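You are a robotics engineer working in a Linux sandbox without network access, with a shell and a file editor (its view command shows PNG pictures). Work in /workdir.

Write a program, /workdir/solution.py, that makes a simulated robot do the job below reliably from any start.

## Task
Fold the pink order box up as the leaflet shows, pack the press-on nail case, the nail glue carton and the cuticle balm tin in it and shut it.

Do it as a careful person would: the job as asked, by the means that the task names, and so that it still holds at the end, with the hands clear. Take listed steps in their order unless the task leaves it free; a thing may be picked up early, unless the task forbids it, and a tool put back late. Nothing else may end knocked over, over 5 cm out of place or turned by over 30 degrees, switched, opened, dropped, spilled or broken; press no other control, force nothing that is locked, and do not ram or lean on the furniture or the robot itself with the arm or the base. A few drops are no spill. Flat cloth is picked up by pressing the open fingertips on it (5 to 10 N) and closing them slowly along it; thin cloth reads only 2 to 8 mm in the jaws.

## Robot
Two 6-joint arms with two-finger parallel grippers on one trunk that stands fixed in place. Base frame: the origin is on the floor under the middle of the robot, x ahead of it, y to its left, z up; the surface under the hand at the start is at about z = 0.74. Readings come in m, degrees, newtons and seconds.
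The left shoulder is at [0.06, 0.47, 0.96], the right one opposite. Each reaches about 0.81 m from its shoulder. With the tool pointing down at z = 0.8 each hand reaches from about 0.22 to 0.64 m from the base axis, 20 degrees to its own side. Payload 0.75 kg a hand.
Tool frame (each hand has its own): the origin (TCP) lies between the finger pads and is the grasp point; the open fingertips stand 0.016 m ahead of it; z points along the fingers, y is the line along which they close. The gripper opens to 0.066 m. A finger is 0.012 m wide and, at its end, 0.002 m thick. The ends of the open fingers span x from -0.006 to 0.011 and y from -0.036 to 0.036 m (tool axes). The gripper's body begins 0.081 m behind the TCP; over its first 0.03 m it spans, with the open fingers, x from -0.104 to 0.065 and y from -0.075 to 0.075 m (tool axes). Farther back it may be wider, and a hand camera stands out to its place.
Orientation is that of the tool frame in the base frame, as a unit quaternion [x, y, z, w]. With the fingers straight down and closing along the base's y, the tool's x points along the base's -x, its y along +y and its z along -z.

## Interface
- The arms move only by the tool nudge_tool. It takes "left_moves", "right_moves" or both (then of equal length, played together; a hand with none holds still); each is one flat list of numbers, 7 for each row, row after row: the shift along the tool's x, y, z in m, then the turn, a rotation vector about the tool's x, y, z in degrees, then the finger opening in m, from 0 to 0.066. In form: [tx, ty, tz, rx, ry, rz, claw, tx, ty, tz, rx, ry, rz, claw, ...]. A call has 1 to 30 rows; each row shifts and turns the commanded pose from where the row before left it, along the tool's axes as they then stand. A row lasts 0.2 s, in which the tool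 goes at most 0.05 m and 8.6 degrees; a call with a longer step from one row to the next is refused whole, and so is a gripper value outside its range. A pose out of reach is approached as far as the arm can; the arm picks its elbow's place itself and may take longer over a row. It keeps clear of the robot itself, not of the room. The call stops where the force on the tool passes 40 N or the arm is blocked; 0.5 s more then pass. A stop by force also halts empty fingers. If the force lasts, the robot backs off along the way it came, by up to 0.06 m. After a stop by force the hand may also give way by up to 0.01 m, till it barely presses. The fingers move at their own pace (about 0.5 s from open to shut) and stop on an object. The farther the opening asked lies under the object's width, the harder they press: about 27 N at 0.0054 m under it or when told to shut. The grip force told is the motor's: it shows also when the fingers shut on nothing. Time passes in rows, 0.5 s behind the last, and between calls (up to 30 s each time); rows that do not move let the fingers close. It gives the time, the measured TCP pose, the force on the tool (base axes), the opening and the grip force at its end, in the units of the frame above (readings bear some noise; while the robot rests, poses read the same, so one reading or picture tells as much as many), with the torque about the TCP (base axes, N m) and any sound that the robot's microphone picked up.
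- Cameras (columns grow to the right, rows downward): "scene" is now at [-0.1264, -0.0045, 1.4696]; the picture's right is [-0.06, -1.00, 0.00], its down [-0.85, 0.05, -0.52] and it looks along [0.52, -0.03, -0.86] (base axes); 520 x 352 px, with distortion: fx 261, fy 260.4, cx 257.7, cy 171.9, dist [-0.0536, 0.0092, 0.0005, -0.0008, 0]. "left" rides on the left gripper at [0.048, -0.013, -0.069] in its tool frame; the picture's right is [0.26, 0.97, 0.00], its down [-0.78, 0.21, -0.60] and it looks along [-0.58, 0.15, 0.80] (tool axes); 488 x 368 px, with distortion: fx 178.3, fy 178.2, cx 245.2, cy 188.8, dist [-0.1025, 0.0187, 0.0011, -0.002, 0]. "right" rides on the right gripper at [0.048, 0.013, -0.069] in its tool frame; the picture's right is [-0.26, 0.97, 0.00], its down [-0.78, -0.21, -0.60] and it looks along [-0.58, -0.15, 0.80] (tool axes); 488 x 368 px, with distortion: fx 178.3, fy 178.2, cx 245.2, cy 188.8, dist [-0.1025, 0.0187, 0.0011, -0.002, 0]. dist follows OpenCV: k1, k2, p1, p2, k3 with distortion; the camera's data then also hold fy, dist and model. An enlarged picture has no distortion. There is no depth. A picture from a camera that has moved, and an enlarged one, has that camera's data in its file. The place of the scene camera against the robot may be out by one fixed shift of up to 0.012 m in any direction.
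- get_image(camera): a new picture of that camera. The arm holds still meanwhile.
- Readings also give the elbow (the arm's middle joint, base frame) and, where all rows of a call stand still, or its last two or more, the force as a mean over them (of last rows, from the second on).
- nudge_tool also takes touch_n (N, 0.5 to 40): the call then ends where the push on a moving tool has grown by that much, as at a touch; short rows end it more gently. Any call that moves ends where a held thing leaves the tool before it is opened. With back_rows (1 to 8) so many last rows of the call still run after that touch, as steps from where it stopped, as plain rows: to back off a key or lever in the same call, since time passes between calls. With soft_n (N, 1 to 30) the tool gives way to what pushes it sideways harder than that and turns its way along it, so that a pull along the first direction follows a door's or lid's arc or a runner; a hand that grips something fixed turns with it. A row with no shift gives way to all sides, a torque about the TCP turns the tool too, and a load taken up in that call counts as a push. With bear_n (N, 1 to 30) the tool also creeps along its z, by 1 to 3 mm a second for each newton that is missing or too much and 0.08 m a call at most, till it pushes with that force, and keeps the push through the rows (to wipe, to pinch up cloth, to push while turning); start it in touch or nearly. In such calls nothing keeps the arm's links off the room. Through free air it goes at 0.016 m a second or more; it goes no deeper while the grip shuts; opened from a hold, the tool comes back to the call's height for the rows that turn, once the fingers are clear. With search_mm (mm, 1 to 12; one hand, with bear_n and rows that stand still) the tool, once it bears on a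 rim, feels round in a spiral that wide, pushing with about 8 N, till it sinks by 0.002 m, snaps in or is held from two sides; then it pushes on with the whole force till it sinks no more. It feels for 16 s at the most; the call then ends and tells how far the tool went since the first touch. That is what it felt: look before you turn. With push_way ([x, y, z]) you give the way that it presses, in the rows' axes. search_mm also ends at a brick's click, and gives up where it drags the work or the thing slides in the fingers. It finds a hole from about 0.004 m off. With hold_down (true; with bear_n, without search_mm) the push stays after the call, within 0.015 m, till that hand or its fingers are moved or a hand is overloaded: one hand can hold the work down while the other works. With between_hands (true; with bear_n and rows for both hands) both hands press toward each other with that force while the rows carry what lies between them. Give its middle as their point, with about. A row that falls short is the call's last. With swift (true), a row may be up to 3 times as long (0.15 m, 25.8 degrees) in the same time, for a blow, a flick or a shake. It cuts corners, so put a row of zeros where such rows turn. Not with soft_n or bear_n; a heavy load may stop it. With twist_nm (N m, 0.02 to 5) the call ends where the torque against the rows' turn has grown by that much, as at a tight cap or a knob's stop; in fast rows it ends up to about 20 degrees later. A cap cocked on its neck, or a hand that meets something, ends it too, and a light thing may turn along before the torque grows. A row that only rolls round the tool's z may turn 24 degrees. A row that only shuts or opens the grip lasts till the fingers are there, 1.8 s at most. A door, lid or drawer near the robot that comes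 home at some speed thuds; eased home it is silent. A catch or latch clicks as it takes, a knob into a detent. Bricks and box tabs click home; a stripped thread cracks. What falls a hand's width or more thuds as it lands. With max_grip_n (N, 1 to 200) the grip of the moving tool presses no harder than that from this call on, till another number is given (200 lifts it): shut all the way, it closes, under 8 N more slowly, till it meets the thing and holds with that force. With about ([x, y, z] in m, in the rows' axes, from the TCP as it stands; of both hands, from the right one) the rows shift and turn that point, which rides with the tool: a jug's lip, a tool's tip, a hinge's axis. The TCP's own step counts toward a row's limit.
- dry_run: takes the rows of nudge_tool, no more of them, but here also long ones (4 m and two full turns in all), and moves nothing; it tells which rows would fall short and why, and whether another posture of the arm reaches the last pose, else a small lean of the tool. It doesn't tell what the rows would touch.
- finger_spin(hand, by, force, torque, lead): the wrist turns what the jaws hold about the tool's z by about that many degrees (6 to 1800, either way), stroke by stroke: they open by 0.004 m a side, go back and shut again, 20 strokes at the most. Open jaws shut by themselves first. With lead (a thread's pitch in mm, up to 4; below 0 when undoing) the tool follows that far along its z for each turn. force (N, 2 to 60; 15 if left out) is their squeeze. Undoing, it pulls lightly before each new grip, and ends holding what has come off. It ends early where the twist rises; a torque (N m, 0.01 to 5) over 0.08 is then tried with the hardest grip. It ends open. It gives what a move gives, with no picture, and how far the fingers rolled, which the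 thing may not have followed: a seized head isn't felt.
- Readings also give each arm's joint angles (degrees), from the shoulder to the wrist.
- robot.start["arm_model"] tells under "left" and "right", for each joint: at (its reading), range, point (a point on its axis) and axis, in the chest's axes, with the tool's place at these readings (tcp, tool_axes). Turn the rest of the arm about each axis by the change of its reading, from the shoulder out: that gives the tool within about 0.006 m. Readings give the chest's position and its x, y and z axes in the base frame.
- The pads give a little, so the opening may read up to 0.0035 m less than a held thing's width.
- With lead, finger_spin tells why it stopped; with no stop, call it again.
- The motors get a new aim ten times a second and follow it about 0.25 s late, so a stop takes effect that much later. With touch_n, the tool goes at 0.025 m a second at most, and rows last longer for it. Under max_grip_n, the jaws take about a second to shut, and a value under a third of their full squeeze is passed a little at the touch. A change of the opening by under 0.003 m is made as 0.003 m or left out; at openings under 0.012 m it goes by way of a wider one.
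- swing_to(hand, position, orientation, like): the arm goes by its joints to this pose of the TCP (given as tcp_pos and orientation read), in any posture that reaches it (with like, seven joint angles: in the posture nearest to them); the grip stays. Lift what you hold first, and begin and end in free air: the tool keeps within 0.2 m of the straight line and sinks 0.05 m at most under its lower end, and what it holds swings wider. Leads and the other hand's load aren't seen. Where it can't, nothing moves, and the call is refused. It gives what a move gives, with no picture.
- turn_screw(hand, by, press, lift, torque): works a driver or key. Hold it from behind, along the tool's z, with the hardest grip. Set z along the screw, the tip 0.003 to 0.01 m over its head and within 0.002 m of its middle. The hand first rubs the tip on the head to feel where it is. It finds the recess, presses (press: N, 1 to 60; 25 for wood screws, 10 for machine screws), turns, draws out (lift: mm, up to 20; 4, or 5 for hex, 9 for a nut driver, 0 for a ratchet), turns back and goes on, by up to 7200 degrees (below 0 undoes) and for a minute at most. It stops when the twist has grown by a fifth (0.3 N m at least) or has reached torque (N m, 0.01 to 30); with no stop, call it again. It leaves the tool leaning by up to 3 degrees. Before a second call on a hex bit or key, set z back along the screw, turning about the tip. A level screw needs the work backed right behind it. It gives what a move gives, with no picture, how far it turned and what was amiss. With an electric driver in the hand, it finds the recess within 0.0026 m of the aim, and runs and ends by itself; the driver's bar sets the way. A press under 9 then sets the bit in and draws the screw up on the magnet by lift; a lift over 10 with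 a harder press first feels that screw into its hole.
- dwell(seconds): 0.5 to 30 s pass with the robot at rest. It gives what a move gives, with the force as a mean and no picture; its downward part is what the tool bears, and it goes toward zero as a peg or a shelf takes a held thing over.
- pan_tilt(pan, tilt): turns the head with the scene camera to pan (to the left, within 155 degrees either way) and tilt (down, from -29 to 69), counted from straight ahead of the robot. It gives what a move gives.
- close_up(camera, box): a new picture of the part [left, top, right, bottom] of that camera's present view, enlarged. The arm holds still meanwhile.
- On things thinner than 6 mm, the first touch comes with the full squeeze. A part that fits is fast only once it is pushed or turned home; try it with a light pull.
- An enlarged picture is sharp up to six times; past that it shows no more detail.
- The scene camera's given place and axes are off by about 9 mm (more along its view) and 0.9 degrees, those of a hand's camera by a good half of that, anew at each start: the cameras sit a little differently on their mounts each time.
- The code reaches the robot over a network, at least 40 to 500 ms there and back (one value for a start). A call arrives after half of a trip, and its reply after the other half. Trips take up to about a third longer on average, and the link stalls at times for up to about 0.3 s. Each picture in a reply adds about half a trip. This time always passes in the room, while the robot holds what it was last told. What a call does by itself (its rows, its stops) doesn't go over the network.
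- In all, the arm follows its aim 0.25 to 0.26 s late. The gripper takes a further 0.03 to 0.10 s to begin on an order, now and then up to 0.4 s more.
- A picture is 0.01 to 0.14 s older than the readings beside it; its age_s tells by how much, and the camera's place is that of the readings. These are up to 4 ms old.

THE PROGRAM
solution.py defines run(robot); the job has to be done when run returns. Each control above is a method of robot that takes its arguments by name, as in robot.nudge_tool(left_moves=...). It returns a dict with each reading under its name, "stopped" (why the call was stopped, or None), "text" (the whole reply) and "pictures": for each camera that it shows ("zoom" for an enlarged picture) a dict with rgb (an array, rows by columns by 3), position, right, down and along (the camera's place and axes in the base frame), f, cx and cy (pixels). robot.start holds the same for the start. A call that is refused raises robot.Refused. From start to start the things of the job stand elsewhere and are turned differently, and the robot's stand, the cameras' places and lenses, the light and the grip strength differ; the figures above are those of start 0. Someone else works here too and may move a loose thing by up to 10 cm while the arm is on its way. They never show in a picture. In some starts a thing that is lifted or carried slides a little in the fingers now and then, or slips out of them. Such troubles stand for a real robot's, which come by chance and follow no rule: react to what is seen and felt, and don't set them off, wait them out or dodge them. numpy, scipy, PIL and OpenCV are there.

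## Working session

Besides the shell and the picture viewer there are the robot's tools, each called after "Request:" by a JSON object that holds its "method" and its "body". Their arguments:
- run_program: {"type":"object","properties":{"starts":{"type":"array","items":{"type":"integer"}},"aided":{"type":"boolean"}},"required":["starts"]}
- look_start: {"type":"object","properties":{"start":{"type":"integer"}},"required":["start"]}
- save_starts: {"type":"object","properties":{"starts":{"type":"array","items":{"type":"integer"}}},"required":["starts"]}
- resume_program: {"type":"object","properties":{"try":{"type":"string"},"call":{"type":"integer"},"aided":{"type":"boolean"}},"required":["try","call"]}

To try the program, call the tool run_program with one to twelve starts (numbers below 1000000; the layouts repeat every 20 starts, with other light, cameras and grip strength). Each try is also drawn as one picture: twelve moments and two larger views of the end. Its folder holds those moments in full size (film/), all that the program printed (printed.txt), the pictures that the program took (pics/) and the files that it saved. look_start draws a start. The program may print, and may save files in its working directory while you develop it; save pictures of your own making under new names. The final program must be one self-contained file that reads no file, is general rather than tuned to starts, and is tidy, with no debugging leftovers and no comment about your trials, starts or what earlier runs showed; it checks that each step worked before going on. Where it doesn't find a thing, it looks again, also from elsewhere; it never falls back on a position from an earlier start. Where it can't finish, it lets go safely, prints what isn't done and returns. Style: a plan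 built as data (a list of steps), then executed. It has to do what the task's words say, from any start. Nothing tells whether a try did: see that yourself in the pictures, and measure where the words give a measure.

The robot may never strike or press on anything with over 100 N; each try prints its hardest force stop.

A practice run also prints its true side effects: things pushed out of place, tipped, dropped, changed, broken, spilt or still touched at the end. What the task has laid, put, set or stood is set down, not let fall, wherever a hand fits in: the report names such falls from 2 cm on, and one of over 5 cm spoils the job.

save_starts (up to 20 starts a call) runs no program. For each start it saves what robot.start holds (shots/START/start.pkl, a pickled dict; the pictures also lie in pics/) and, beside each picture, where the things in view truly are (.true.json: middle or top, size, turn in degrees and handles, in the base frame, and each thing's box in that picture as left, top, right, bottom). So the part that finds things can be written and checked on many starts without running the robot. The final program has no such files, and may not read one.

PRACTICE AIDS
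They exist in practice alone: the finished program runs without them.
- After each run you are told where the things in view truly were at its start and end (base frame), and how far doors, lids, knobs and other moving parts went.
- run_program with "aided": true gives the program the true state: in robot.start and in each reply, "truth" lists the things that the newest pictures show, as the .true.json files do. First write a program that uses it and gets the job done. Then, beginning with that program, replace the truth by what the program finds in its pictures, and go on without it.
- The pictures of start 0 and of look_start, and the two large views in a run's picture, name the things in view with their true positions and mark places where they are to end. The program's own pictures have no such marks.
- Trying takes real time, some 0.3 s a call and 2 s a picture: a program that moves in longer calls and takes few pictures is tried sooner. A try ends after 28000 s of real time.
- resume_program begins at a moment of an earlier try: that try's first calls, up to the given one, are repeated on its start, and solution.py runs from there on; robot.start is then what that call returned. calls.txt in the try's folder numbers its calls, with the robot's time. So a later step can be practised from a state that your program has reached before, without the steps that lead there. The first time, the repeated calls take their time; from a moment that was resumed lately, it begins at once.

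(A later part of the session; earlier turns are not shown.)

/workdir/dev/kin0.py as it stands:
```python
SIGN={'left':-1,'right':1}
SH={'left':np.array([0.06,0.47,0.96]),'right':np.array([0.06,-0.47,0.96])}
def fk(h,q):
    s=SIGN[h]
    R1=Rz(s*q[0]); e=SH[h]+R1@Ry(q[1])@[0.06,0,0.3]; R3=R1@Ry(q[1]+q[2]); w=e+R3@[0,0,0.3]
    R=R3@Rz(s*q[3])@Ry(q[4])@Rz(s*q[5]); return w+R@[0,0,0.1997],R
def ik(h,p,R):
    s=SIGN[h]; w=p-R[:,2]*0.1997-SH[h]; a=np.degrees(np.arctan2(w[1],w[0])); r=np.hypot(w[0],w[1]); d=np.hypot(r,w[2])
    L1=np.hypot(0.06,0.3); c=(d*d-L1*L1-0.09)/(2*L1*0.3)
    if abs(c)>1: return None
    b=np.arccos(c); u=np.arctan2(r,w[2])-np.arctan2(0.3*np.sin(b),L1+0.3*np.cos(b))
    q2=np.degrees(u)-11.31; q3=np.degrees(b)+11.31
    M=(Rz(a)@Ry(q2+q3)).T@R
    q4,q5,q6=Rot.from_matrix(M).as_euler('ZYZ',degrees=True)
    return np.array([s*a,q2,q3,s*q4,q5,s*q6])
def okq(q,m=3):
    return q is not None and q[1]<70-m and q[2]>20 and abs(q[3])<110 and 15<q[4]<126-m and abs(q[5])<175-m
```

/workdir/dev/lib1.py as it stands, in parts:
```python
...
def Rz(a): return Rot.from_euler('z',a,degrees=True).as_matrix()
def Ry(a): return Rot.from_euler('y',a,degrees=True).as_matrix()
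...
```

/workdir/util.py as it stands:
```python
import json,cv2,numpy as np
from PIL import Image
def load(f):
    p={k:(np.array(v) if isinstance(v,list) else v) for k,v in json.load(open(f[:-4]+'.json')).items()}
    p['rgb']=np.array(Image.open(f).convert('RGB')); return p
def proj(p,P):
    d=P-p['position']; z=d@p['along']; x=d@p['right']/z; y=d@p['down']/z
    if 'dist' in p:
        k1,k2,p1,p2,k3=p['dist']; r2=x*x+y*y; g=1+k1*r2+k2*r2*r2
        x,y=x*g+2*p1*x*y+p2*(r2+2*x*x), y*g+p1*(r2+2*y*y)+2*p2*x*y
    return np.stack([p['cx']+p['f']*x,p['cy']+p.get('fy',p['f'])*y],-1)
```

Request:
{"method": "run_program", "body": {"starts": [19,5], "aided": true}}

```text
start 19: the program ran to its end; ended at 191 s after 187 calls; force stops 0; side effects: none; picture: runs/006_start19/film.png
truly, at the start (base frame, m): pink order box middle [0.359, 0.096, 0.741], turned -107.0 degrees; press-on nail case middle [0.453, 0.309, 0.756], turned -89.0 degrees; pink order box inside top [0.361, 0.095, 0.743], turned -107.0 degrees; nail glue carton middle [0.373, 0.308, 0.756], turned -89.0 degrees; cuticle balm tin middle [0.298, 0.307, 0.756], turned -89.0 degrees; pink order box right front ear middle [0.241, 0.021, 0.741], turned to -0.0 degrees (shut 90.0, open 0.0); pink order box right side middle [0.329, -0.005, 0.741], turned to -0.0 degrees (shut 90.0, open 0.0); pink order box front wall middle [0.273, 0.121, 0.741], turned to -0.0 degrees (shut 90.0, open 0.0); pink order box wall top middle [0.247, 0.129, 0.741], turned to -0.0 degrees (shut 90.0, open 0.0); pink order box inner wall middle [0.221, 0.137, 0.741], turned to 0.0 degrees (shut 90.0, open 0.0); pink order box right back ear middle [0.415, -0.03, 0.741], turned to 0.0 degrees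 (shut 90.0, open 0.0); pink order box back wall middle [0.446, 0.07, 0.741], turned to -0.0 degrees (shut 90.0, open 0.0); pink order box left front ear middle [0.3, 0.223, 0.741], turned to -0.0 degrees (shut 90.0, open 0.0); pink order box left side middle [0.389, 0.196, 0.741], turned to -0.0 degrees (shut 90.0, open 0.0); order board middle [0.373, 0.308, 0.744], turned -89.0 degrees; pink order box right lid wing middle [0.503, -0.046, 0.741], turned to 0.0 degrees (shut 90.0, open 0.0)
truly, at the end (base frame, m): pink order box middle [0.359, 0.096, 0.741], turned -107.0 degrees; press-on nail case middle [0.453, 0.309, 0.756], turned -89.0 degrees; pink order box inside top [0.361, 0.095, 0.743], turned -107.0 degrees; nail glue carton middle [0.373, 0.308, 0.756], turned -89.0 degrees; cuticle balm tin middle [0.298, 0.307, 0.756], turned -89.0 degrees; order board middle [0.373, 0.308, 0.744], turned -89.0 degrees; pink order box left front ear middle [0.3, 0.223, 0.741], turned to -0.0 degrees (shut 90.0, open 0.0); pink order box left side middle [0.389, 0.196, 0.741], turned to -0.0 degrees (shut 90.0, open 0.0); towel middle [0.533, 0.594, 0.762], its own corners [[0.627, 0.651, 0.744], [0.539, 0.599, 0.743], [0.374, 0.561, 0.763], [0.589, 0.666, 0.758]], 30% lying open; pink order box left back ear middle [0.475, 0.171, 0.741], turned to 0.0 degrees (shut 90.0, open 0.0); pink order box wall top middle [0.247, 0.129, 0.741], turned to -0.0 degrees (shut 90.0, open 0.0); pink order box inner wall middle [0.221, 0.137, 0.741], turned to 0.0 degrees (shut 90.0, open 0.0); pink order box front wall middle [0.273, 0.121, 0.741], turned to -0.0 degrees (shut 90.0, open 0.0); pink order box left lid wing middle [0.557, 0.136, 0.741], turned to 0.0 degrees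 (shut 90.0, open 0.0)
truly, parts that move: pink order box right front ear turns from 90 (shut) to 0 (open) degrees: -0 at the start, -0 to -0 on the way, -0 at the end; pink order box right side turns from 90 (shut) to 0 (open) degrees: -0 at the start, -0 to -0 on the way, -0 at the end; pink order box front wall turns from 90 (shut) to 0 (open) degrees: -0 at the start, -0 to -0 on the way, -0 at the end; pink order box wall top turns from 90 (shut) to 0 (open) degrees: -0 at the start, -0 to -0 on the way, -0 at the end; pink order box inner wall turns from 90 (shut) to 0 (open) degrees: 0 at the start, 0 to 0 on the way, 0 at the end; pink order box right back ear turns from 90 (shut) to 0 (open) degrees: 0 at the start, 0 to 0 on the way, 0 at the end; pink order box back wall turns from 90 (shut) to 0 (open) degrees: -0 at the start, -0 to -0 on the way, -0 at the end; pink order box left front ear turns from 90 (shut) to 0 (open) degrees: -0 at the start, -0 to -0 on the way, -0 at the end

start 5: the program ran to its end; ended at 207 s after 187 calls; force stops 0; side effects: none; picture: runs/006_start5/film.png
truly, at the start (base frame, m): pink order box middle [0.327, -0.139, 0.741], turned -146.0 degrees; press-on nail case middle [0.509, -0.004, 0.756], turned -132.0 degrees; pink order box inside top [0.328, -0.14, 0.743], turned -146.0 degrees; nail glue carton middle [0.45, 0.05, 0.756], turned -132.0 degrees; cuticle balm tin middle [0.394, 0.1, 0.756], turned -132.0 degrees; pink order box left front ear middle [0.362, -0.003, 0.741], turned to -0.0 degrees (shut 90.0, open 0.0); order board middle [0.45, 0.05, 0.744], turned -132.0 degrees; pink order box back wall middle [0.378, -0.214, 0.741], turned to -0.0 degrees (shut 90.0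, open 0.0); pink order box right side middle [0.24, -0.198, 0.741], turned to -0.0 degrees (shut 90.0, open 0.0); pink order box front wall middle [0.276, -0.064, 0.741], turned to -0.0 degrees (shut 90.0, open 0.0); pink order box inner wall middle [0.246, -0.02, 0.741], turned to 0.0 degrees (shut 90.0, open 0.0); pink order box left side middle [0.414, -0.08, 0.741], turned to -0.0 degrees (shut 90.0, open 0.0); pink order box wall top middle [0.261, -0.042, 0.741], turned to -0.0 degrees (shut 90.0, open 0.0); pink order box right back ear middle [0.29, -0.272, 0.741], turned to 0.0 degrees (shut 90.0, open 0.0); pink order box right front ear middle [0.188, -0.121, 0.741], turned to -0.0 degrees (shut 90.0, open 0.0); pink order box left back ear middle [0.464, -0.154, 0.741], turned to 0.0 degrees (shut 90.0, open 0.0)
truly, at the end (base frame, m): pink order box middle [0.327, -0.139, 0.741], turned -146.0 degrees; press-on nail case middle [0.509, -0.004, 0.756], turned -132.0 degrees; pink order box inside top [0.328, -0.14, 0.743], turned -146.0 degrees; nail glue carton middle [0.45, 0.05, 0.756], turned -132.0 degrees; cuticle balm tin middle [0.394, 0.1, 0.756], turned -132.0 degrees; pink order box right lid wing middle [0.349, -0.339, 0.741], turned to 0.0 degrees (shut 90.0, open 0.0); pink order box lid flap middle [0.471, -0.35, 0.741], turned to 0.0 degrees (shut 90.0, open 0.0); pink order box right back ear middle [0.29, -0.272, 0.741], turned to 0.0 degrees (shut 90.0, open 0.0); pink order box lid middle [0.425, -0.284, 0.741], turned to -0.0 degrees (shut 90.0, open 0.0); order box leaflet middle [0.623, -0.416, 0.873], turned -135.0 degrees; pink order box back wall middle [0.378, -0.214, 0.741], turned to -0.0 degrees (shut 90.0, open 0.0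); pink order box right side middle [0.24, -0.198, 0.741], turned to -0.0 degrees (shut 90.0, open 0.0); pink order box left lid wing middle [0.505, -0.233, 0.741], turned to 0.0 degrees (shut 90.0, open 0.0); pink order box left back ear middle [0.464, -0.154, 0.741], turned to 0.0 degrees (shut 90.0, open 0.0); pink order box right front ear middle [0.188, -0.121, 0.741], turned to -0.0 degrees (shut 90.0, open 0.0)
truly, parts that move: pink order box left front ear turns from 90 (shut) to 0 (open) degrees: -0 at the start, -0 to -0 on the way, -0 at the end; pink order box back wall turns from 90 (shut) to 0 (open) degrees: -0 at the start, -0 to -0 on the way, -0 at the end; pink order box right side turns from 90 (shut) to 0 (open) degrees: -0 at the start, -0 to -0 on the way, -0 at the end; pink order box front wall turns from 90 (shut) to 0 (open) degrees: -0 at the start, -0 to -0 on the way, -0 at the end; pink order box inner wall turns from 90 (shut) to 0 (open) degrees: 0 at the start, 0 to 0 on the way, 0 at the end; pink order box left side turns from 90 (shut) to 0 (open) degrees: -0 at the start, -0 to -0 on the way, -0 at the end; pink order box wall top turns from 90 (shut) to 0 (open) degrees: -0 at the start, -0 to -0 on the way, -0 at the end; pink order box right back ear turns from 90 (shut) to 0 (open) degrees: 0 at the start, 0 to 0 on the way, 0 at the end
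left off [-0.0027  0.0042 -0.0167] None
left off [ 0.0014 -0.0022  0.0182] None
left off [-0.0003  0.0022 -0.0157] None
left off [ 0.0023 -0.0014  0.0228] None
left off [ 0.0007  0.0024 -0.0189] None
left off [ 0.0011 -0.0038  0.0172] None
left off [-0.0036  0.0024 -0.0162] None
```

```bash
cd /workdir; ls runs; ls runs/*5 runs/006*
```

```text
002_start19
003_start19
004_start19
005_start19
006_start19
006_start5
runs/006_start19:
calls.txt
film
film.png
log.pkl
pics
printed.txt
solution.py

runs/006_start5:
calls.txt
film
film.png
log.pkl
pics
printed.txt
solution.py

runs/006_start5:
calls.txt
film
film.png
log.pkl
pics
printed.txt
solution.py
```

```bash
cd /workdir; cat > dev/vis0.py <<'EOF'
import cv2, numpy as np
from scipy.optimize import least_squares
from scipy.ndimage import map_coordinates
from scipy.spatial.transform import Rotation as Rot
HALF=[[(0,-163.5),(27,-163.5)],[(29,-166.8),(60,-166.8)],[(63,-163.5),(76,-163.5),(78.5,-120)],
 [(83.2,-121.7),(117,-121.7),(126.8,-101),(126.8,-66)],[(128.7,-63),(128.7,63)],[(126.8,66),(126.8,98),(117,116.5),(92,116.5)],
 [(97,132),(108,148),(115.5,163),(115.5,215),(77,229)],[(70.5,238),(60.5,275),(0,275)]]
def outline(step=6.):
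    P=[];N=[];I=[];k=0
    for line in HALF:
        for a,b in zip(line,line[1:]):
            a,b=np.array(a,float),np.array(b,float); L=np.linalg.norm(b-a); t=(b-a)/L
            n=max(1,int((L-4)/step))
            for u in (np.arange(n)+.5)/n:
                p=a+t*(2+u*(L-4))
                for s in (1,-1): P.append([s*p[0],p[1],3]); N.append([s*t[1],-t[0],0]); I.append(k)
            k+=1
    return np.array(P)/1000,np.array(N),np.array(I)
def project(pic,C,Rc,P):
    d=(P-C)@Rc; z=np.maximum(d[...,2],1e-4); x=d[...,0]/z; y=d[...,1]/z
    ok=d[...,2]>0.01
    if 'dist' in pic:
        k1,k2,p1,p2,k3=pic['dist']; r2=x*x+y*y; ok&=r2<4; r2=np.minimum(r2,4); g=1+k1*r2+k2*r2*r2
        x,y=x*g+2*p1*x*y+p2*(r2+2*x*x), y*g+p1*(r2+2*y*y)+2*p2*x*y
    return np.stack([pic['cx']+pic['f']*x,pic['cy']+pic.get('fy',pic['f'])*y],-1),ok
def campose(pic):
    R=np.stack([pic['right'],pic['down'],pic['along']],1); return np.array(pic['position']),Rot.from_matrix(R).as_matrix()
def feats(pic):
    a=pic['rgb'].astype(np.float32); return a[...,0]+a[...,2]-2*a[...,1],a.sum(2)/3
def edges(pic,F,C,Rc,P,N,w):
    M,V=F
    uv,ok=project(pic,C,Rc,P); T=np.cross(N,[0,0,1.])
    t=project(pic,C,Rc,P+T*5e-4)[0]-uv; t/=np.linalg.norm(t,axis=1)[:,None]+1e-9
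    n=np.stack([t[:,1],-t[:,0]],1); n*=np.sign(((project(pic,C,Rc,P+N*5e-4)[0]-uv)*n).sum(1))[:,None]
    s=np.arange(-w-4,w+4.01,.5)
    G=uv[:,None,None]+s[None,:,None,None]*n[:,None,None]+np.array([-1.5,0,1.5])[None,None,:,None]*t[:,None,None]
    m=map_coordinates(M,[G[...,1],G[...,0]],order=1,mode='nearest').mean(2); v=map_coordinates(V,[G[...,1],G[...,0]],order=1,mode='nearest').mean(2)
    g=m[:,:-4]-m[:,4:]+.5*(np.roll(m,1,1)[:,:-4]-np.roll(m,-1,1)[:,4:])
    L=len(s); idx=np.arange(8,L-8); r=np.arange(len(P))
    good=(v[:,idx+8]>0.35*v[:,idx-8])&(m[:,idx-6]>0.2*v[:,idx-6])&(m[:,idx+6]<0.45*m[:,idx-6])&(v[:,idx-6]>45)
    sc=np.where(good,g[:,idx-2],0); k=idx[sc.argmax(1)]
    a,b,c=g[r,k-3],g[r,k-2],g[r,k-1]; off=np.clip(.5*(a-c)/np.minimum(a-2*b+c,-1e-3),-1,1)
    e=uv+(s[k]+.5*off)[:,None]*n; H,W=M.shape
    ok&=(sc.max(1)>12)&(e[:,0]>4)&(e[:,0]<W-5)&(e[:,1]>4)&(e[:,1]<H-5)
    return ok,e,n
def pnp(pic,P,N,ws=(22,16,10,6,3,2)):
    C,Rc=campose(pic); F=feats(pic)
    for w in ws:
        ok,e,n=edges(pic,F,C,Rc,P,N,w)
        def res(x): return np.r_[((project(pic,C+x[:3],Rot.from_rotvec(x[3:]).as_matrix()@Rc,P[ok])[0]-e[ok])*n[ok]).sum(1),x[:3]/.01,x[3:]/.05]
        s=least_squares(res,np.zeros(6),loss='soft_l1' if w>6 else 'cauchy',f_scale=max(.4,w/8))
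        C=C+s.x[:3]; Rc=Rot.from_rotvec(s.x[3:]).as_matrix()@Rc
    r=s.fun[:-6]; return C,Rc,ok,e,n,r
EOF
cat > an1.py <<'EOF'
import sys,pickle
exec(open('dev/lib1.py').read()); exec(open('dev/kin0.py').read()); exec(open('dev/vis0.py').read())
out={}
for run,yaw in (('006_start19',-106.7),('006_start5',-146.0)):
    b,log=pickle.load(open(f'runs/{run}/log.pkl','rb'))
    P0,N0,I=outline(); B=Rz(yaw); c=np.r_[b['centre'][:2],0.74]; P=P0@B.T+c; N=N0@B.T
    tiles=[];res=[];E=[]
    for h,p,R,r,pic in log:
        C,Rc,ok,e,n,rr=pnp(pic,P,N); C0,R0=campose(pic)
        q=np.array(r[h+'_joint angles'])[[0,1,3,4,5,6]]
        pm,Rm=np.array(r[h+'_tcp_pos']),Rot.from_quat(r[h+'_orientation']).as_matrix()
        pf,Rf=fk(h,q)
        tip=pm+Rm[:,2]*.016; tt=C+Rc@R0.T@(tip-C0)
        if run.endswith('19'): print(h[0],q.round(0),'fk',((pf-pm)*1e3).round(1),'tip err',((tt-tip)*1e3).round(1),np.degrees(Rot.from_matrix(Rc@R0.T).as_rotvec()).round(1),ok.sum(),np.median(abs(rr)).round(2))
        res.append((h,q,pm,Rm,C0,R0,C,Rc,ok.sum(),np.median(abs(rr)),p,R,r))
        im=pic['rgb'].copy()
        for u in project(pic,C,Rc,P)[0]: cv2.circle(im,tuple(np.clip(u,-99,999).round().astype(int)),0,(0,0,255),-1)
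        for u in e[ok]: cv2.circle(im,tuple(u.round().astype(int)),1,(0,255,0),-1)
        tiles.append(im)
        u2=project(pic,C,Rc,P+N*1e-3)[0]-project(pic,C,Rc,P)[0]
        E+=list(zip(I[ok],-rr/(u2*n).sum(1)[ok]))
    E=np.array(E); print([round(np.median(E[E[:,0]==k,1]),1) for k in range(I.max()+1)])
    out[run]=res
    cv2.imwrite('v/a.png',np.vstack([np.hstack(tiles[k:k+15:5]) for k in (0,24)])[...,::-1])
pickle.dump(out,open('pnp.pkl','wb'))
EOF
python3 an1.py
```

```text
l [  50.   30.   90.  -16.   61. -117.] fk [ 0.5 -0.1 -0.4] tip err [ 6.   7.  -3.6] [-0.4 -2.5  1.5] 85 0.17
l [ 48.  38.  80. -14.  72. -97.] fk [ 0.4 -0.4 -0.2] tip err [ 5.5  8.  -3.3] [ 0.5 -2.7  1.1] 94 0.12
l [ 55.  42.  72.  -0.  68. -88.] fk [ 0.5 -0.4  0.2] tip err [ 3.5  6.2 -7.4] [ 1.  -1.9  1.5] 61 0.12
l [ 44.  12. 123.  52.  16. -82.] fk [ 0.2 -0.1  0.1] tip err [ -7.3  -0.2 -10.6] [0.5 0.2 0.6] 120 0.1
l [ 54.  33.  89. -30.  66. -80.] fk [ 0.4  0.2 -0.1] tip err [ 6.7  5.6 -1. ] [-0.7 -2.6  0.4] 129 0.17
l [ 51.  24.  96.  16.  51. -76.] fk [-0.2 -0.5 -0.3] tip err [ -4.    6.5 -11.2] [ 0.9 -1.2  1.7] 80 0.1
l [ 42.  58.  39.  13. 100. -70.] fk [ 0.  -0.2 -0.3] tip err [-6.6  8.8 -8.1] [ 2.2 -2.3  2.4] 72 0.13
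l [ 40.  27.  94.  17.  59. -64.] fk [-0.1 -0.3 -0.5] tip err [-5.1  6.1 -9. ] [ 1.8 -1.1  1.3] 121 0.18
l [ 42.  14. 121.  13.  31. -63.] fk [ 0.1  0.2 -0.4] tip err [-5.6  3.9 -9.1] [ 0.6 -0.9  1. ] 135 0.15
l [44. 39. 74.  1. 85. -5.] fk [ 0.2 -0.5 -0. ] tip err [-6.   1.3 -5.4] [ 2.3 -2.7  1.5] 128 0.11
l [46. 42. 73. -4. 86. -1.] fk [-0.  -0.6 -0.2] tip err [-6.6  2.3 -5.9] [ 2.  -3.3  1.2] 105 0.1
l [ 52.  27.  97. -26.  46.  40.] fk [ 0.5 -0.1 -0. ] tip err [-5.2 -7.2 -6.3] [-0.2 -1.9  0.9] 79 0.12
l [ 55.  24. 100.  -6.  29.  55.] fk [ 0.6  0.1 -0.1] tip err [ -7.2 -11.6  -5.3] [ 0.3 -0.7  1.3] 94 0.11
l [44. 41. 70. -4. 62. 64.] fk [ 0.3 -0.4  0.3] tip err [-2.1 -9.1 -6.4] [ 1.1 -1.7  1.8] 79 0.14
l [36. 24. 97. 38. 62. 64.] fk [ 0.2 -0.3 -0.4] tip err [-1.2 -9.1 -7.3] [3.2 0.3 1.2] 130 0.19
l [ 49.  16. 119. -43.  21.  64.] fk [-0.1 -0.3 -0.4] tip err [ -8.  -11.   -6.2] [-0.6 -0.6  0.3] 98 0.1
l [49. 53. 52.  2. 78. 70.] fk [ 0.6  0.  -0.4] tip err [-2.2 -8.6 -8.1] [ 1.9 -2.1  2.4] 82 0.14
l [ 59.  18. 114. -36.  45.  78.] fk [ 0.7 -0.5 -0.1] tip err [ -3.5 -10.2  -5.9] [-0.6 -1.8  0.7] 84 0.09
l [28. 44. 69. 26. 91. 98.] fk [ 0.6 -0.5  0.2] tip err [  0.6  -3.8 -13.7] [3.7 0.  1.8] 64 0.17
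l [ 59.  51.  53.   0.  84. 100.] fk [ 0.4 -0.3  0.5] tip err [  1.6  -8.2 -10.1] [ 1.6 -2.7  2.2] 129 0.17
l [ 40.  63.  17.   1. 102. 100.] fk [-0.3 -0.1 -1. ] tip err [ 0.9 -8.9 -6.9] [ 1.8 -2.3  2.7] 93 0.19
l [ 40.  11. 118.  30.  34. 125.] fk [-0.  -0.4 -0.1] tip err [ 6.4 -5.  -5.7] [1.1 0.1 1.1] 98 0.11
r [  52.   57.   32.   24.   91. -115.] fk [-0.1  0.3  0.2] tip err [ 4.4 -3.6 10.1] [ 0.6  3.3 -3. ] 91 0.06
r [  46.   61.   25.   14.   80. -112.] fk [0.1 0.3 0.1] tip err [-1.7 -5.7  7.6] [ 2.1  2.9 -3.4] 103 0.11
r [  50.   46.   67.    1.   49. -106.] fk [ 0.3  0.3 -0.3] tip err [ 0.9 -4.   5.6] [ 2.   2.9 -4.2] 101 0.09
r [ 42.  49.  52.  36.  82. -90.] fk [0.3 0.4 0.1] tip err [ 3.1 -4.6  9. ] [ 1.5  3.  -3.6] 111 0.1
r [ 62.  52.  42.   1.  88. -67.] fk [ 0.4  0.2 -0. ] tip err [-0.5 -2.5  6.2] [ 1.7  2.3 -3.9] 91 0.09
r [ 61.  52.  49.   1.  76. -25.] fk [-0.5  0.5 -0.6] tip err [ 0.5 -3.4  6.3] [ 1.8  2.  -3.9] 137 0.2
r [ 66.  56.  34. -19.  93. -17.] fk [-0.3  0.3 -1. ] tip err [-1.4 -3.6  2.8] [ 2.5  1.5 -3.3] 138 0.15
r [ 55.  60.  23.  -1.  94. -14.] fk [-0.2  0.5 -0.4] tip err [-0.2 -3.8  5.1] [ 2.2  1.7 -3.3] 122 0.22
r [52. 41. 72. 36. 62. -8.] fk [-0.2  0.1 -0.6] tip err [ 5.  -4.   8.9] [ 1.1  2.6 -4.2] 125 0.14
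r [ 70.  57.  45. -38.  75.  -5.] fk [-0.4  0.5 -0.2] tip err [-2.7 -5.4  1.1] [ 2.8  1.7 -3.2] 96 0.13
r [53. 52. 49. -5. 74. -2.] fk [-0.2  0.2 -1.1] tip err [-1. -3.  5.] [ 2.   1.5 -3.7] 74 0.16
r [47. 44. 71. 26. 57. -1.] fk [ 0.2  0.1 -0.3] tip err [ 4.7 -3.6  7.4] [ 1.4  2.2 -4.3] 105 0.18
r [50. 27. 98. 54. 24. 43.] fk [-0.   0.3 -0.1] tip err [ 5.2 -6.8  6.6] [ 1.5  3.3 -4. ] 133 0.14
r [42. 40. 76. 40. 42. 46.] fk [ 0.4 -0.  -0.6] tip err [ 4.8 -6.5  7.9] [ 1.6  3.1 -3.9] 95 0.14
r [50. 47. 63. 26. 57. 71.] fk [-0.1  0.7 -0. ] tip err [ 3.9 -4.1  8.6] [ 0.8  2.7 -4. ] 95 0.13
r [52. 61. 24.  4. 91. 79.] fk [ 0.1 -0.2 -0.9] tip err [ 1.1 -1.1  8.2] [ 0.4  2.3 -3.6] 88 0.1
r [57. 47. 74. 42. 27. 90.] fk [ 0.7 -0.1 -0.2] tip err [ 7.  -7.1  7.5] [ 0.9  3.7 -4. ] 120 0.26
r [56. 52. 54. 36. 54. 98.] fk [0.6 0.  0.3] tip err [ 6.7 -6.4  9.8] [ 0.4  3.5 -3.4] 101 0.14
r [ 60.  60.  34.   6.  89. 104.] fk [-0.4  0.1 -0.9] tip err [ 2.  -0.9  6.8] [-0.6  2.2 -3.7] 67 0.09
r [ 61.  48.  56.  -0.  77. 114.] fk [-0.2 -0.1 -0.3] tip err [-0.5  2.7  5.4] [-2.3  1.8 -4. ] 51 0.1
r [ 51.  50.  54.  22.  53. 124.] fk [-0.   0.3 -0.6] tip err [ 3.9 -4.5  8. ] [ 0.5  3.6 -3.7] 139 0.31
r [ 56.  33.  86.   8.  33. 124.] fk [-0.1  0.5 -0. ] tip err [ 2.6 -5.5  5.9] [ 0.8  3.  -4.4] 93 0.18
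[np.float64(0.4), np.float64(0.1), np.float64(0.3), np.float64(0.1), np.float64(0.0), np.float64(0.1), np.float64(0.0), np.float64(-0.1), np.float64(-0.3), np.float64(0.1), np.float64(1.8), np.float64(0.3), np.float64(0.1), np.float64(0.1), np.float64(0.3), np.float64(0.3), np.float64(-0.1)]
[np.float64(0.3), np.float64(0.1), np.float64(0.4), np.float64(0.2), np.float64(0.1), np.float64(-0.0), np.float64(-0.0), np.float64(-0.1), np.float64(-0.3), np.float64(0.0), np.float64(2.0), np.float64(0.3), np.float64(0.0), np.float64(0.0), np.float64(0.3), np.float64(0.3), np.float64(-0.1)]
```

View /workdir/v/a.png

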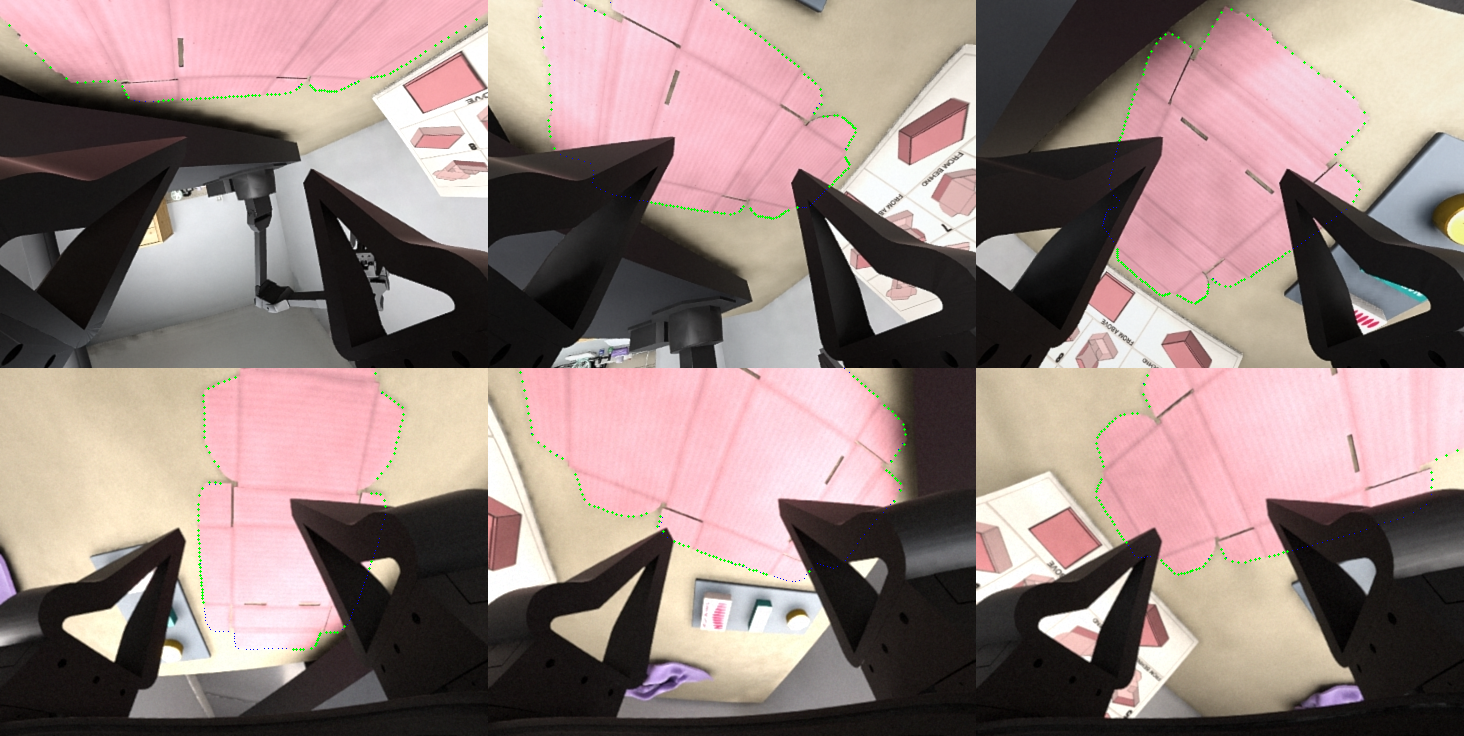

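```bash
cd /workdir; cat > an2.py <<'EOF'
import sys,pickle
exec(open('dev/lib1.py').read()); exec(open('dev/kin0.py').read()); exec(open('dev/vis0.py').read())
D=pickle.load(open('pnp.pkl','rb'))
def chain(h,q):
    s=SIGN[h]; R1=Rz(s*q[0]); e=SH[h]+R1@Ry(q[1])@[0.06,0,0.3]; R3=R1@Ry(q[1]+q[2]); w=e+R3@[0,0,0.3]
    R4=R3@Rz(s*q[3]); R=R4@Ry(q[4])@Rz(s*q[5])
    ax=np.array([[0,0,s],R1[:,1],R1[:,1],s*R3[:,2],R4[:,1],s*R[:,2]]); pt=np.array([SH[h],SH[h],e,w,w,w])
    ms=[(0.8,(SH[h]*.35+e*.65),1),(0.7,e*.5+w*.5,2),(0.9,w+R@[-0.015,0,0.085],5)]
    tau=np.zeros(6)
    for m,c,k in ms:
        for j in range(k+1): tau[j]+=np.cross(c-pt[j],[0,0,-9.81*m])@ax[j]
    return ax,pt,tau
for run,res in D.items():
  for h in ('left','right'):
    S=[r for r in res if r[0]==h and r[8]>50 and r[9]<0.4]
    rows=[];ys=[];info=[]
    for _,q,pm,Rm,C0,R0,C,Rc,n,md,p,R,r in S:
        ax,pt,tau=chain(h,q); tip=pm+Rm[:,2]*.016
        y=np.r_[(C+Rc@R0.T@(tip-C0)-tip)*1e3,np.degrees(Rot.from_matrix(Rc@R0.T).as_rotvec())]
        J=np.vstack([np.cross(ax,tip-pt).T*1e3*np.pi/180,ax.T])
        Mc=np.block([[Rm,np.cross(Rm.T,tip-C0).T*17.45],[np.zeros((3,3)),Rm]])
        rows.append((J,Mc,tau,q,ik(h,p,R))); ys.append(y)
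    W=np.array([1,1,1,3,3,3.])
    for name in ('off','off+sag','off+sag+play','off+sag+play+gain','off+sag+play+base'):
        A=[];pri=[]
        for J,Mc,tau,q,qc in rows:
            c=[J,Mc]; pri=[2]*6+[4]*3+[.5]*3
            if 'sag' in name: c.append((J*tau)[:,1:]); pri+=[.3,.5,2,2,5]
            if 'play' in name: c.append((J*np.tanh(tau/.03))[:,3:]); pri+=[.5]*3
            if 'gain' in name: c.append(J*(q-[50,40,70,0,60,0])/100); pri+=[1]*6
            if 'base' in name: c.append(np.eye(6)[:,:3]); pri+=[3]*3
            A.append(np.hstack(c)*W[:,None])
        A=np.vstack(A); y=(np.array(ys)*W).ravel(); Pm=np.diag(.7/np.array(pri)); w=np.ones(len(y))
        for it in range(5):
            x=np.linalg.lstsq(np.vstack([A*w[:,None],Pm]),np.r_[y*w,np.zeros(len(pri))],rcond=None)[0]
            e=(y-A@x); w=1/np.sqrt(1+(e/1.5)**2)
        e=e.reshape(-1,6)/W
        print(run,h,len(S),name,'rms',np.sqrt((e**2).mean(0)).round(2),'\n      ',x.round(2) if name=='off+sag+play' else '')
    if run.endswith('19') and h=='left':
        pass
EOF
python3 an2.py | grep -v '^ *$'
```

```text
006_start19 left 22 off rms [1.18 0.87 0.8  0.19 0.23 0.21] 
006_start19 left 22 off+sag rms [1.18 0.85 0.77 0.2  0.23 0.21] 
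006_start19 left 22 off+sag+play rms [1.18 0.85 0.77 0.2  0.22 0.21] 
       [ 0.83  0.1   0.45 -2.35 -0.74  3.36  5.88 -6.76  4.69 -0.35 -0.12 -0.14  0.02 -0.1  -0.08 -0.07 -1.46 -0.    0.01  0.03]
006_start19 left 22 off+sag+play+gain rms [1.14 0.86 0.74 0.2  0.22 0.2 ] 
006_start19 left 22 off+sag+play+base rms [1.07 0.79 0.73 0.19 0.22 0.21] 
006_start19 right 22 off rms [1.1  1.08 0.72 0.64 0.15 0.16] 
006_start19 right 22 off+sag rms [1.11 1.09 0.68 0.63 0.16 0.15] 
006_start19 right 22 off+sag+play rms [1.13 1.14 0.69 0.61 0.16 0.15] 
       [-1.04  0.2  -0.04  2.47  0.23  2.34  1.7   0.85 -5.57  0.27 -0.58  0.13 -0.03  0.07  0.22  0.37 -1.96 -0.08 -0.13 -0.03]
006_start19 right 22 off+sag+play+gain rms [1.11 1.15 0.69 0.6  0.16 0.15] 
006_start19 right 22 off+sag+play+base rms [1.09 1.03 0.68 0.62 0.17 0.15] 
006_start5 left 22 off rms [2.81 2.12 2.41 0.26 0.28 0.17] 
006_start5 left 22 off+sag rms [2.8  2.11 2.5  0.25 0.26 0.16] 
006_start5 left 22 off+sag+play rms [2.76 2.09 2.51 0.26 0.27 0.15] 
       [-0.67  0.65  0.09  1.72  0.91 -3.9  -1.88 -0.83  0.57 -0.21 -0.24  0.27 -0.01 -0.28 -0.23  0.21  0.39  0.01 -0.16  0.05]
006_start5 left 22 off+sag+play+gain rms [2.79 1.9  2.55 0.26 0.25 0.14] 
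006_start5 left 22 off+sag+play+base rms [2.64 2.06 2.46 0.21 0.16 0.14] 
006_start5 right 21 off rms [1.14 1.74 0.86 0.32 0.33 0.11] 
006_start5 right 21 off+sag rms [1.14 1.68 0.79 0.32 0.31 0.12] 
006_start5 right 21 off+sag+play rms [1.12 1.69 0.78 0.31 0.3  0.11] 
       [ -1.35   1.    -0.59   1.21   2.11  -0.4   -4.72   4.54 -11.6    0.08  -0.19  -0.09  -0.06  -0.07  -0.36  -0.74   4.11  -0.02   0.06  -0.17]
006_start5 right 21 off+sag+play+gain rms [1.01 1.2  0.81 0.29 0.31 0.15] 
006_start5 right 21 off+sag+play+base rms [1.15 0.81 0.68 0.22 0.25 0.1 ] 
```

```bash
cd /workdir; cat > an3.py <<'EOF'
exec(open('an2.py').read().split('for run,res')[0])
for run,res in D.items():
  for h in ('left','right'):
    S=[r for r in res if r[0]==h and r[8]>84 and r[9]<0.4]
    rows=[];ys=[]
    for _,q,pm,Rm,C0,R0,C,Rc,n,md,p,R,r in S:
        ax,pt,tau=chain(h,q); tip=pm+Rm[:,2]*.016
        y=np.r_[(C+Rc@R0.T@(tip-C0)-tip)*1e3,np.degrees(Rot.from_matrix(Rc@R0.T).as_rotvec())]
        J=np.vstack([np.cross(ax,tip-pt).T*1e3*np.pi/180,ax.T])
        Mc=np.block([[Rm,np.cross(Rm.T,tip-C0).T*17.45],[np.zeros((3,3)),Rm]])
        rows.append((J,Mc,tau,q,ik(h,p,R),n)); ys.append(y)
    W=np.array([1,1,1,3,3,3.])
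    A=np.vstack([np.hstack([J,Mc,np.eye(6)[:,:2]])*W[:,None] for J,Mc,*_ in rows]); pri=[2]*6+[4]*3+[.5]*3+[.5]*2
    y=(np.array(ys)*W).ravel(); Pm=np.diag(.7/np.array(pri)); w=np.ones(len(y))
    for it in range(8):
        x=np.linalg.lstsq(np.vstack([A*w[:,None],Pm]),np.r_[y*w,np.zeros(len(pri))],rcond=None)[0]
        e=(y-A@x); w=1/np.sqrt(1+(e/1)**2)
    e=e.reshape(-1,6)/W
    print(run,h,x.round(2),np.sqrt((e**2).mean(0)).round(2))
    if (run,h) in (('006_start19','left'),('006_start5','right')):
      for (J,Mc,tau,q,qc,n),ee in zip(rows,e): print('  ',q.round(0),n,ee.round(1),'dq',np.linalg.solve(J,ee).round(1),'tau',tau[3:].round(2))
EOF
python3 an3.py
```

```text
006_start19 left [ 0.81  0.27  0.08 -2.36 -0.75  3.31  5.85 -6.76  4.78 -0.32 -0.12 -0.14 -0.06  0.03] [1.27 0.76 0.66 0.18 0.24 0.19]
   [  50.   30.   90.  -16.   61. -117.] 85 [-2.4  2.  -0.4 -0.4 -0.3  0.3] dq [ 0.1 -0.7  1.4 -0.1 -1.   0.7] tau [ 0.07 -0.1   0.02]
   [ 48.  38.  80. -14.  72. -97.] 94 [ 0.2  0.2  0.1 -0.1  0.  -0.1] dq [-0.1 -0.   0.1  0.  -0.1 -0.1] tau [ 0.04 -0.16  0.03]
   [ 44.  12. 123.  52.  16. -82.] 120 [ 1.   0.3  0.6  0.1  0.1 -0.3] dq [-0.3  0.  -0.3 -0.8  0.6  0.5] tau [-0.16  0.18 -0.02]
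   [ 54.  33.  89. -30.  66. -80.] 129 [ 1.1  0.4 -0.6 -0.1  0.2 -0.1] dq [-0.2  0.1 -0.   0.2 -0.2 -0.4] tau [ 0.19 -0.12  0.01]
   [ 40.  27.  94.  17.  59. -64.] 121 [ 0.6 -0.5  0.3 -0.   0.2 -0.2] dq [-0.1  0.2 -0.4  0.1  0.4 -0.3] tau [-0.25  0.03  0.02]
   [ 42.  14. 121.  13.  31. -63.] 135 [-0.2 -0.2 -0.  -0.  -0.  -0. ] dq [ 0.1 -0.   0.  -0.  -0.   0. ] tau [-0.13  0.23 -0.02]
   [44. 39. 74.  1. 85. -5.] 128 [ 0.3 -0.4  0.4  0.1  0.1  0. ] dq [ 0.   0.2 -0.5  0.   0.4  0. ] tau [-0.02 -0.1   0.  ]
   [46. 42. 73. -4. 86. -1.] 105 [-0.7  0.7 -0.5  0.  -0.2 -0.1] dq [ 0.1 -0.2  0.5 -0.1 -0.4  0.1] tau [ 0.04 -0.14 -0.01]
   [ 55.  24. 100.  -6.  29.  55.] 94 [-0.7 -0.7 -0.1  0.2  0.   0.3] dq [ 0.3  0.1 -0.3 -0.7  0.4  1. ] tau [0.11 0.42 0.04]
   [36. 24. 97. 38. 62. 64.] 130 [ 0.4 -1.5 -0.1  0.3  0.1  0.1] dq [ 0.2  0.2 -0.5 -0.4  0.2  0.7] tau [-0.25 -0.05  0.02]
   [ 49.  16. 119. -43.  21.  64.] 98 [-1.2  0.   1.3  0.2  0.   0. ] dq [ 0.2 -0.2 -0.   0.4  0.5 -0.3] tau [ 0.17  0.21 -0.  ]
   [ 59.  51.  53.   0.  84. 100.] 129 [ 0.2  0.4 -1.2  0.2 -0.3  0.2] dq [ 0.1  0.1  0.1 -0.3 -0.1  0.3] tau [ 0.12 -0.12 -0.02]
   [ 40.  63.  17.   1. 102. 100.] 93 [-3.3  0.   1.3 -0.1 -0.7 -0.3] dq [ 0.3 -8.9 17.6 -0.4 -9.2 -0.2] tau [ 0.12 -0.05 -0.01]
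   [ 40.  11. 118.  30.  34. 125.] 98 [-0.4 -0.2  0.2 -0.  -0.2  0.1] dq [ 0.1 -0.1  0.2 -0.1 -0.3  0.2] tau [-0.11  0.08 -0.01]
006_start19 right [-1.03 -0.02  0.    2.45  0.29  2.36  1.51  0.71 -5.4   0.25 -0.56  0.14 -0.16 -0.66] [1.17 0.73 0.75 0.33 0.14 0.15]
006_start5 left [-0.61  0.29 -0.61  1.76  0.75 -3.85 -1.85 -0.76  0.99 -0.22 -0.27  0.26  1.08 -0.42] [2.94 2.11 2.6  0.25 0.23 0.16]
006_start5 right [ -1.29   0.36  -0.7    1.19   2.3   -0.32  -4.9    4.24 -10.36   0.03  -0.16  -0.09   1.04   0.23] [0.58 1.45 0.63 0.25 0.27 0.11]
   [ 45.  31.  80. -15.  70. -93.] 89 [ 0.3  0.5 -0.5  0.3  0.2  0. ] dq [-0.1  0.1 -0.1  0.4 -0.2 -0.3] tau [ 0.05 -0.03  0.01]
   [ 27.  58.  41.  14. 112. -61.] 85 [ 0.9  3.   0.7 -0.4  0.4 -0.2] dq [ 0.2  1.4 -2.6  0.3  1.6  1. ] tau [-0.29 -0.33  0.08]
   [ 34.  47.  58.   2. 101. -38.] 121 [-0.1  3.4  1.4 -0.2 -0.1  0.1] dq [ 0.4  0.4 -1.1 -0.1  0.7  0.4] tau [-0.1  -0.23  0.04]
   [ 44.  26.  87.  -0.  70. -30.] 86 [ 0.9 -0.6 -0.   0.4  0.4 -0. ] dq [-0.4  0.1 -0.1  0.6  0.1 -0.6] tau [-0.06  0.07  0.  ]
   [24. 32. 97. 53. 73.  1.] 106 [-0.1  0.1  1.6 -0.4  0.4 -0. ] dq [ 0.1 -0.  -0.4 -0.3  0.4  0.9] tau [-0.42 -0.26  0.08]
   [33. 26. 96. 11. 84.  5.] 115 [-0.6 -0.5 -0.4  0.1 -0.4  0.1] dq [ 0.1 -0.3  0.5 -0.1 -0.5 -0.1] tau [-0.11 -0.23  0.02]
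   [ 37.  11. 114.  27.  52.   6.] 113 [-1.3 -2.  -0.5  0.5 -0.1  0. ] dq [-0.3 -0.4  0.9  0.7 -0.5 -1. ] tau [-0.18  0.12  0.05]
   [ 34.  23. 101.  19.  56.  40.] 93 [0.  1.1 0.2 0.2 0.3 0. ] dq [-0.   0.2 -0.3  0.3  0.4 -0.1] tau [-0.08  0.09  0.03]
   [ 44.  15. 111.   6.  55.  44.] 89 [ 0.  -0.2 -0.3  0.1  0.1  0.1] dq [-0.1  0.   0.   0.2 -0.  -0.3] tau [0.03 0.07 0.01]
   [ 50.  57.  43.  -5. 108.  57.] 91 [ 0.1  1.1  0.6  0.  -0.2  0.2] dq [ 0.1  0.  -0.2 -0.1  0.  -0. ] tau [ 0.18 -0.29 -0.06]
   [20. 36. 94. 36. 74. 57.] 98 [ 0.4  1.9  0.2 -0.   0.4 -0. ] dq [ 0.2  0.4 -0.6  0.1  0.5  0.5] tau [-0.25 -0.27 -0.02]
   [ 44.  43.  64.  16. 104.  59.] 140 [ 0.9  0.1 -0.2 -0.3  0.1  0.1] dq [ 0.   0.4 -0.7 -0.1  0.5  0.1] tau [-0.09 -0.33 -0.04]
   [35. 34. 84. 35. 86. 69.] 98 [ 0.6 -0.3 -0.4 -0.2  0.3  0. ] dq [-0.1  0.3 -0.4 -0.   0.4  0.1] tau [-0.29 -0.28 -0.03]
   [56. 33. 77.  2. 89. 83.] 121 [ 0.4 -0.9 -0.4 -0.  -0.1  0.2] dq [-0.  -0.1  0.2 -0.2 -0.2 -0.2] tau [ 0.09 -0.23 -0.04]
   [30. 32. 82. 18. 79. 86.] 86 [ 0.   0.9 -0.   0.2  0.   0.1] dq [ 0.   0.1 -0.1  0.2 -0.  -0.1] tau [-0.09 -0.18 -0.03]
   [ 57.  31.  83.  -8.  67. 112.] 120 [ 0.1 -0.5 -0.1  0.2  0.   0. ] dq [-0.1 -0.1  0.3  0.1 -0.2 -0.1] tau [ 0.2  -0.06  0.  ]
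```

```bash
cd /workdir
cat > an4.py <<'EOF'
import sys,pickle,glob
from util import load
exec(open('dev/lib1.py').read()); exec(open('dev/kin0.py').read()); exec(open('dev/vis0.py').read())
from scipy.spatial import ConvexHull
MOUNT={('19','left'):[5.85,-6.76,4.78,-.32,-.12,-.14],('19','right'):[1.51,.71,-5.4,.25,-.56,.14],('5','left'):[-1.85,-.76,.99,-.22,-.27,.26],('5','right'):[-4.9,4.24,-10.36,.03,-.16,-.09]}
NOM={}
obs=[]
for st in ('19','5'):
    b,log=pickle.load(open(f'runs/006_start{st}/log.pkl','rb'))
    for h in ('left','right'):
        L=[l for l in log if l[0]==h]; Cs=[];Rs=[]
        for _,p,R,r,pic in L:
            pm,Rm=np.array(r[h+'_tcp_pos']),Rot.from_quat(r[h+'_orientation']).as_matrix(); C0,R0=campose(pic)
            Cs.append(Rm.T@(C0-pm)); Rs.append(Rm.T@R0)
        NOM[h]=(np.mean(Cs,0),Rot.from_matrix(Rs).mean().as_matrix()); print(st,h,NOM[h][0]*1e3,np.std(Cs,0)*1e3,Rot.from_matrix(Rs).mean().as_rotvec())
        pic=dict(L[0][4]); pic['rgb']=np.percentile([l[4]['rgb'] for l in L],75,axis=0).astype(np.uint8)
        obs.append((st,h,0.0659,pic))
zs=sorted(glob.glob('runs/004_start19/pics/*zoom.png'))[-7:-3]
for f,o in zip(zs,(0.0659,0.0399,0.0199,0.0)): obs.append(('19','left',o,load(f)))
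keys=list(MOUNT)
def poly(x,o,s):
    xa,xb,yi,yo,zt,xa2,xb2,yi2,yo2,xo2=x
    V=np.array([[xa,yi,zt],[xb,yi,zt],[xa,yo,zt],[xb,yo,zt],[xa2,yi2,-15],[xb2,yi2,-15],[xa2,yo2,-15],[xo2,yo2,-15]])/1000
    V[:,1]=s*(V[:,1]+o/2); return V
def cam(st,h,dm):
    m=np.array(MOUNT[st,h])+dm; return NOM[h][0]+m[:3]/1e3,Rot.from_rotvec(m[3:],degrees=True).as_matrix()@NOM[h][1]
def sil(pic,C,Rc,V,s):
    n=(V-C)@Rc; n=n[:,:2]/n[:,2:]; hull=list(ConvexHull(n).vertices); out=[]
    for a,b in zip(hull,hull[1:]+hull[:1]):
        if a>=4 and b>=4: continue
        us=np.linspace(.08,.92,10) if (a>=4 or b>=4) else (np.linspace(.25,.75,3) if (a-b)%2 else [.5])
        out+=[(a,b,u) for u in us]
    return out
x=np.r_[-6,6,0,2,16,-16,20,0,12,20.,np.zeros(24)]
for it,w in enumerate((10,6,4,3,2,2,2)):
    data=[];tiles=[]
    for st,h,o,pic in obs:
        k=keys.index((st,h)); C,Rc=cam(st,h,x[10+6*k:16+6*k]); Vv=pic['rgb'].astype(np.float32).mean(2); sc=pic['f']/178; im=pic['rgb'].copy()
        for s in (-1,1):
            V=poly(x[:10],o,s); S=sil(pic,C,Rc,V,s); A=np.array([[a,b,u] for a,b,u in S]); ia,ib,u=A[:,0].astype(int),A[:,1].astype(int),A[:,2:]
            P=V[ia]*(1-u)+V[ib]*u; uv=project(pic,C,Rc,P)[0]; t=project(pic,C,Rc,P+(V[ib]-V[ia])*.01)[0]-uv; t/=np.linalg.norm(t,axis=1)[:,None]; n=np.stack([t[:,1],-t[:,0]],1)
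            ss=np.arange(-w*sc-1,w*sc+1,.25); G=uv[:,None]+ss[None,:,None]*n[:,None]; v=map_coordinates(Vv,[G[...,1],G[...,0]],order=1,mode='nearest')
            g=np.maximum(v[:,6:]-v[:,:-6],0); kk=g.argmax(1); win=abs(np.arange(g.shape[1])-kk[:,None])<=4; d=((g*win)**2*ss[3:-3]).sum(1)/(((g*win)**2).sum(1)+1e-6)
            ok=(g.max(1)>25)&(v[:,0]<60); e=uv+d[:,None]*n
            data.append((st,h,o,pic,s,ia[ok],ib[ok],u[ok],e[ok],n[ok],sc))
            for q in uv: cv2.circle(im,tuple(q.round().astype(int)),1,(255,0,0),-1)
        tiles.append(im)
    def res(x):
        r=[]
        for st,h,o,pic,s,ia,ib,u,e,n,sc in data:
            k=keys.index((st,h)); C,Rc=cam(st,h,x[10+6*k:16+6*k]); V=poly(x[:10],o,s)
            r.append(((project(pic,C,Rc,V[ia]*(1-u)+V[ib]*u)[0]-e)*n).sum(1)/sc*3)
        return np.r_[np.concatenate(r),x[10:]/np.tile([1.5,1.5,1.5,.15,.15,.15],4)*.5,(x[4]-16)*.3]
    s=least_squares(res,x,loss='soft_l1',f_scale=1); x=s.x
    print(x[:10].round(2),np.median(abs(s.fun))/3)
print(x[10:].reshape(4,6).round(2))
cv2.imwrite('v/a.png',np.vstack([np.hstack([tiles[k] for k in r]) for r in ((0,3,4),(5,6,7))])[...,::-1])
EOF
python3 an4.py
```

```text
19 left [ 47.5947 -12.5794 -68.9472] [0.6139 0.8187 0.4424] [-0.5442 -0.4179  1.2641]
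19 right [ 47.8022  12.6896 -68.9059] [0.5331 0.6484 0.3076] [-0.4482 -0.5824  1.7591]
5 left [ 47.5203 -12.6429 -68.7315] [0.4973 0.6744 0.3909] [-0.5434 -0.4185  1.2646]
5 right [ 49.1149  13.3196 -67.9207] [0.537  0.4399 0.3692] [-0.4475 -0.5831  1.7601]
[ -0.87   8.7    0.13  -0.28  18.07 -12.69  23.42   2.94  15.11  16.41] 0.20479795473344006
[-0.17  9.6   0.94 -0.01 15.62 -9.78 19.84  2.16 12.57 14.79] 0.21984963747911976
[ -0.22   9.57   1.06  -0.15  15.84 -11.08  19.82   2.67  14.83  14.55] 0.19616666628740212
[ -0.67   9.14   1.27  -0.16  16.49 -11.86  19.53   2.89  13.99  15.88] 0.18997300780228818
[ -0.78   9.1    1.29  -0.14  16.07 -11.97  18.71   2.89  13.82  15.67] 0.13495231004620045
[ -0.98   8.93   1.31  -0.1   15.46 -11.91  17.96   2.93  14.    15.37] 0.10101481925289485
[ -0.93   8.97   1.29  -0.14  15.46 -11.93  17.06   2.91  14.27  15.25] 0.09327584639856112
[[ 0.06  0.58 -0.23  0.36  0.29  0.12]
 [-1.31 -0.5  -0.75  0.07 -0.09  0.3 ]
 [ 0.08 -0.69  1.3  -0.05 -0.07 -0.73]
 [ 1.13  0.21  0.06 -0.    0.04 -0.  ]]Traceback (most recent call last):
  File "/workdir/an4.py", line 57, in <module>
    cv2.imwrite('v/a.png',np.vstack([np.hstack([tiles[k] for k in r]) for r in ((0,3,4),(5,6,7))])[...,::-1])
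                                     ~~~~~~~~~^^^^^^^^^^^^^^^^^^^^^^^
    return _nx.concatenate(arrs, 1, dtype=dtype, casting=casting)
           ~~~~~~~~~~~~~~~^^^^^^^^^^^^^^^^^^^^^^^^^^^^^^^^^^^^^^^
ValueError: all the input array dimensions except for the concatenation axis must match exactly, but along dimension 0, the array at index 0 has size 368 and the array at index 2 has size 372
```

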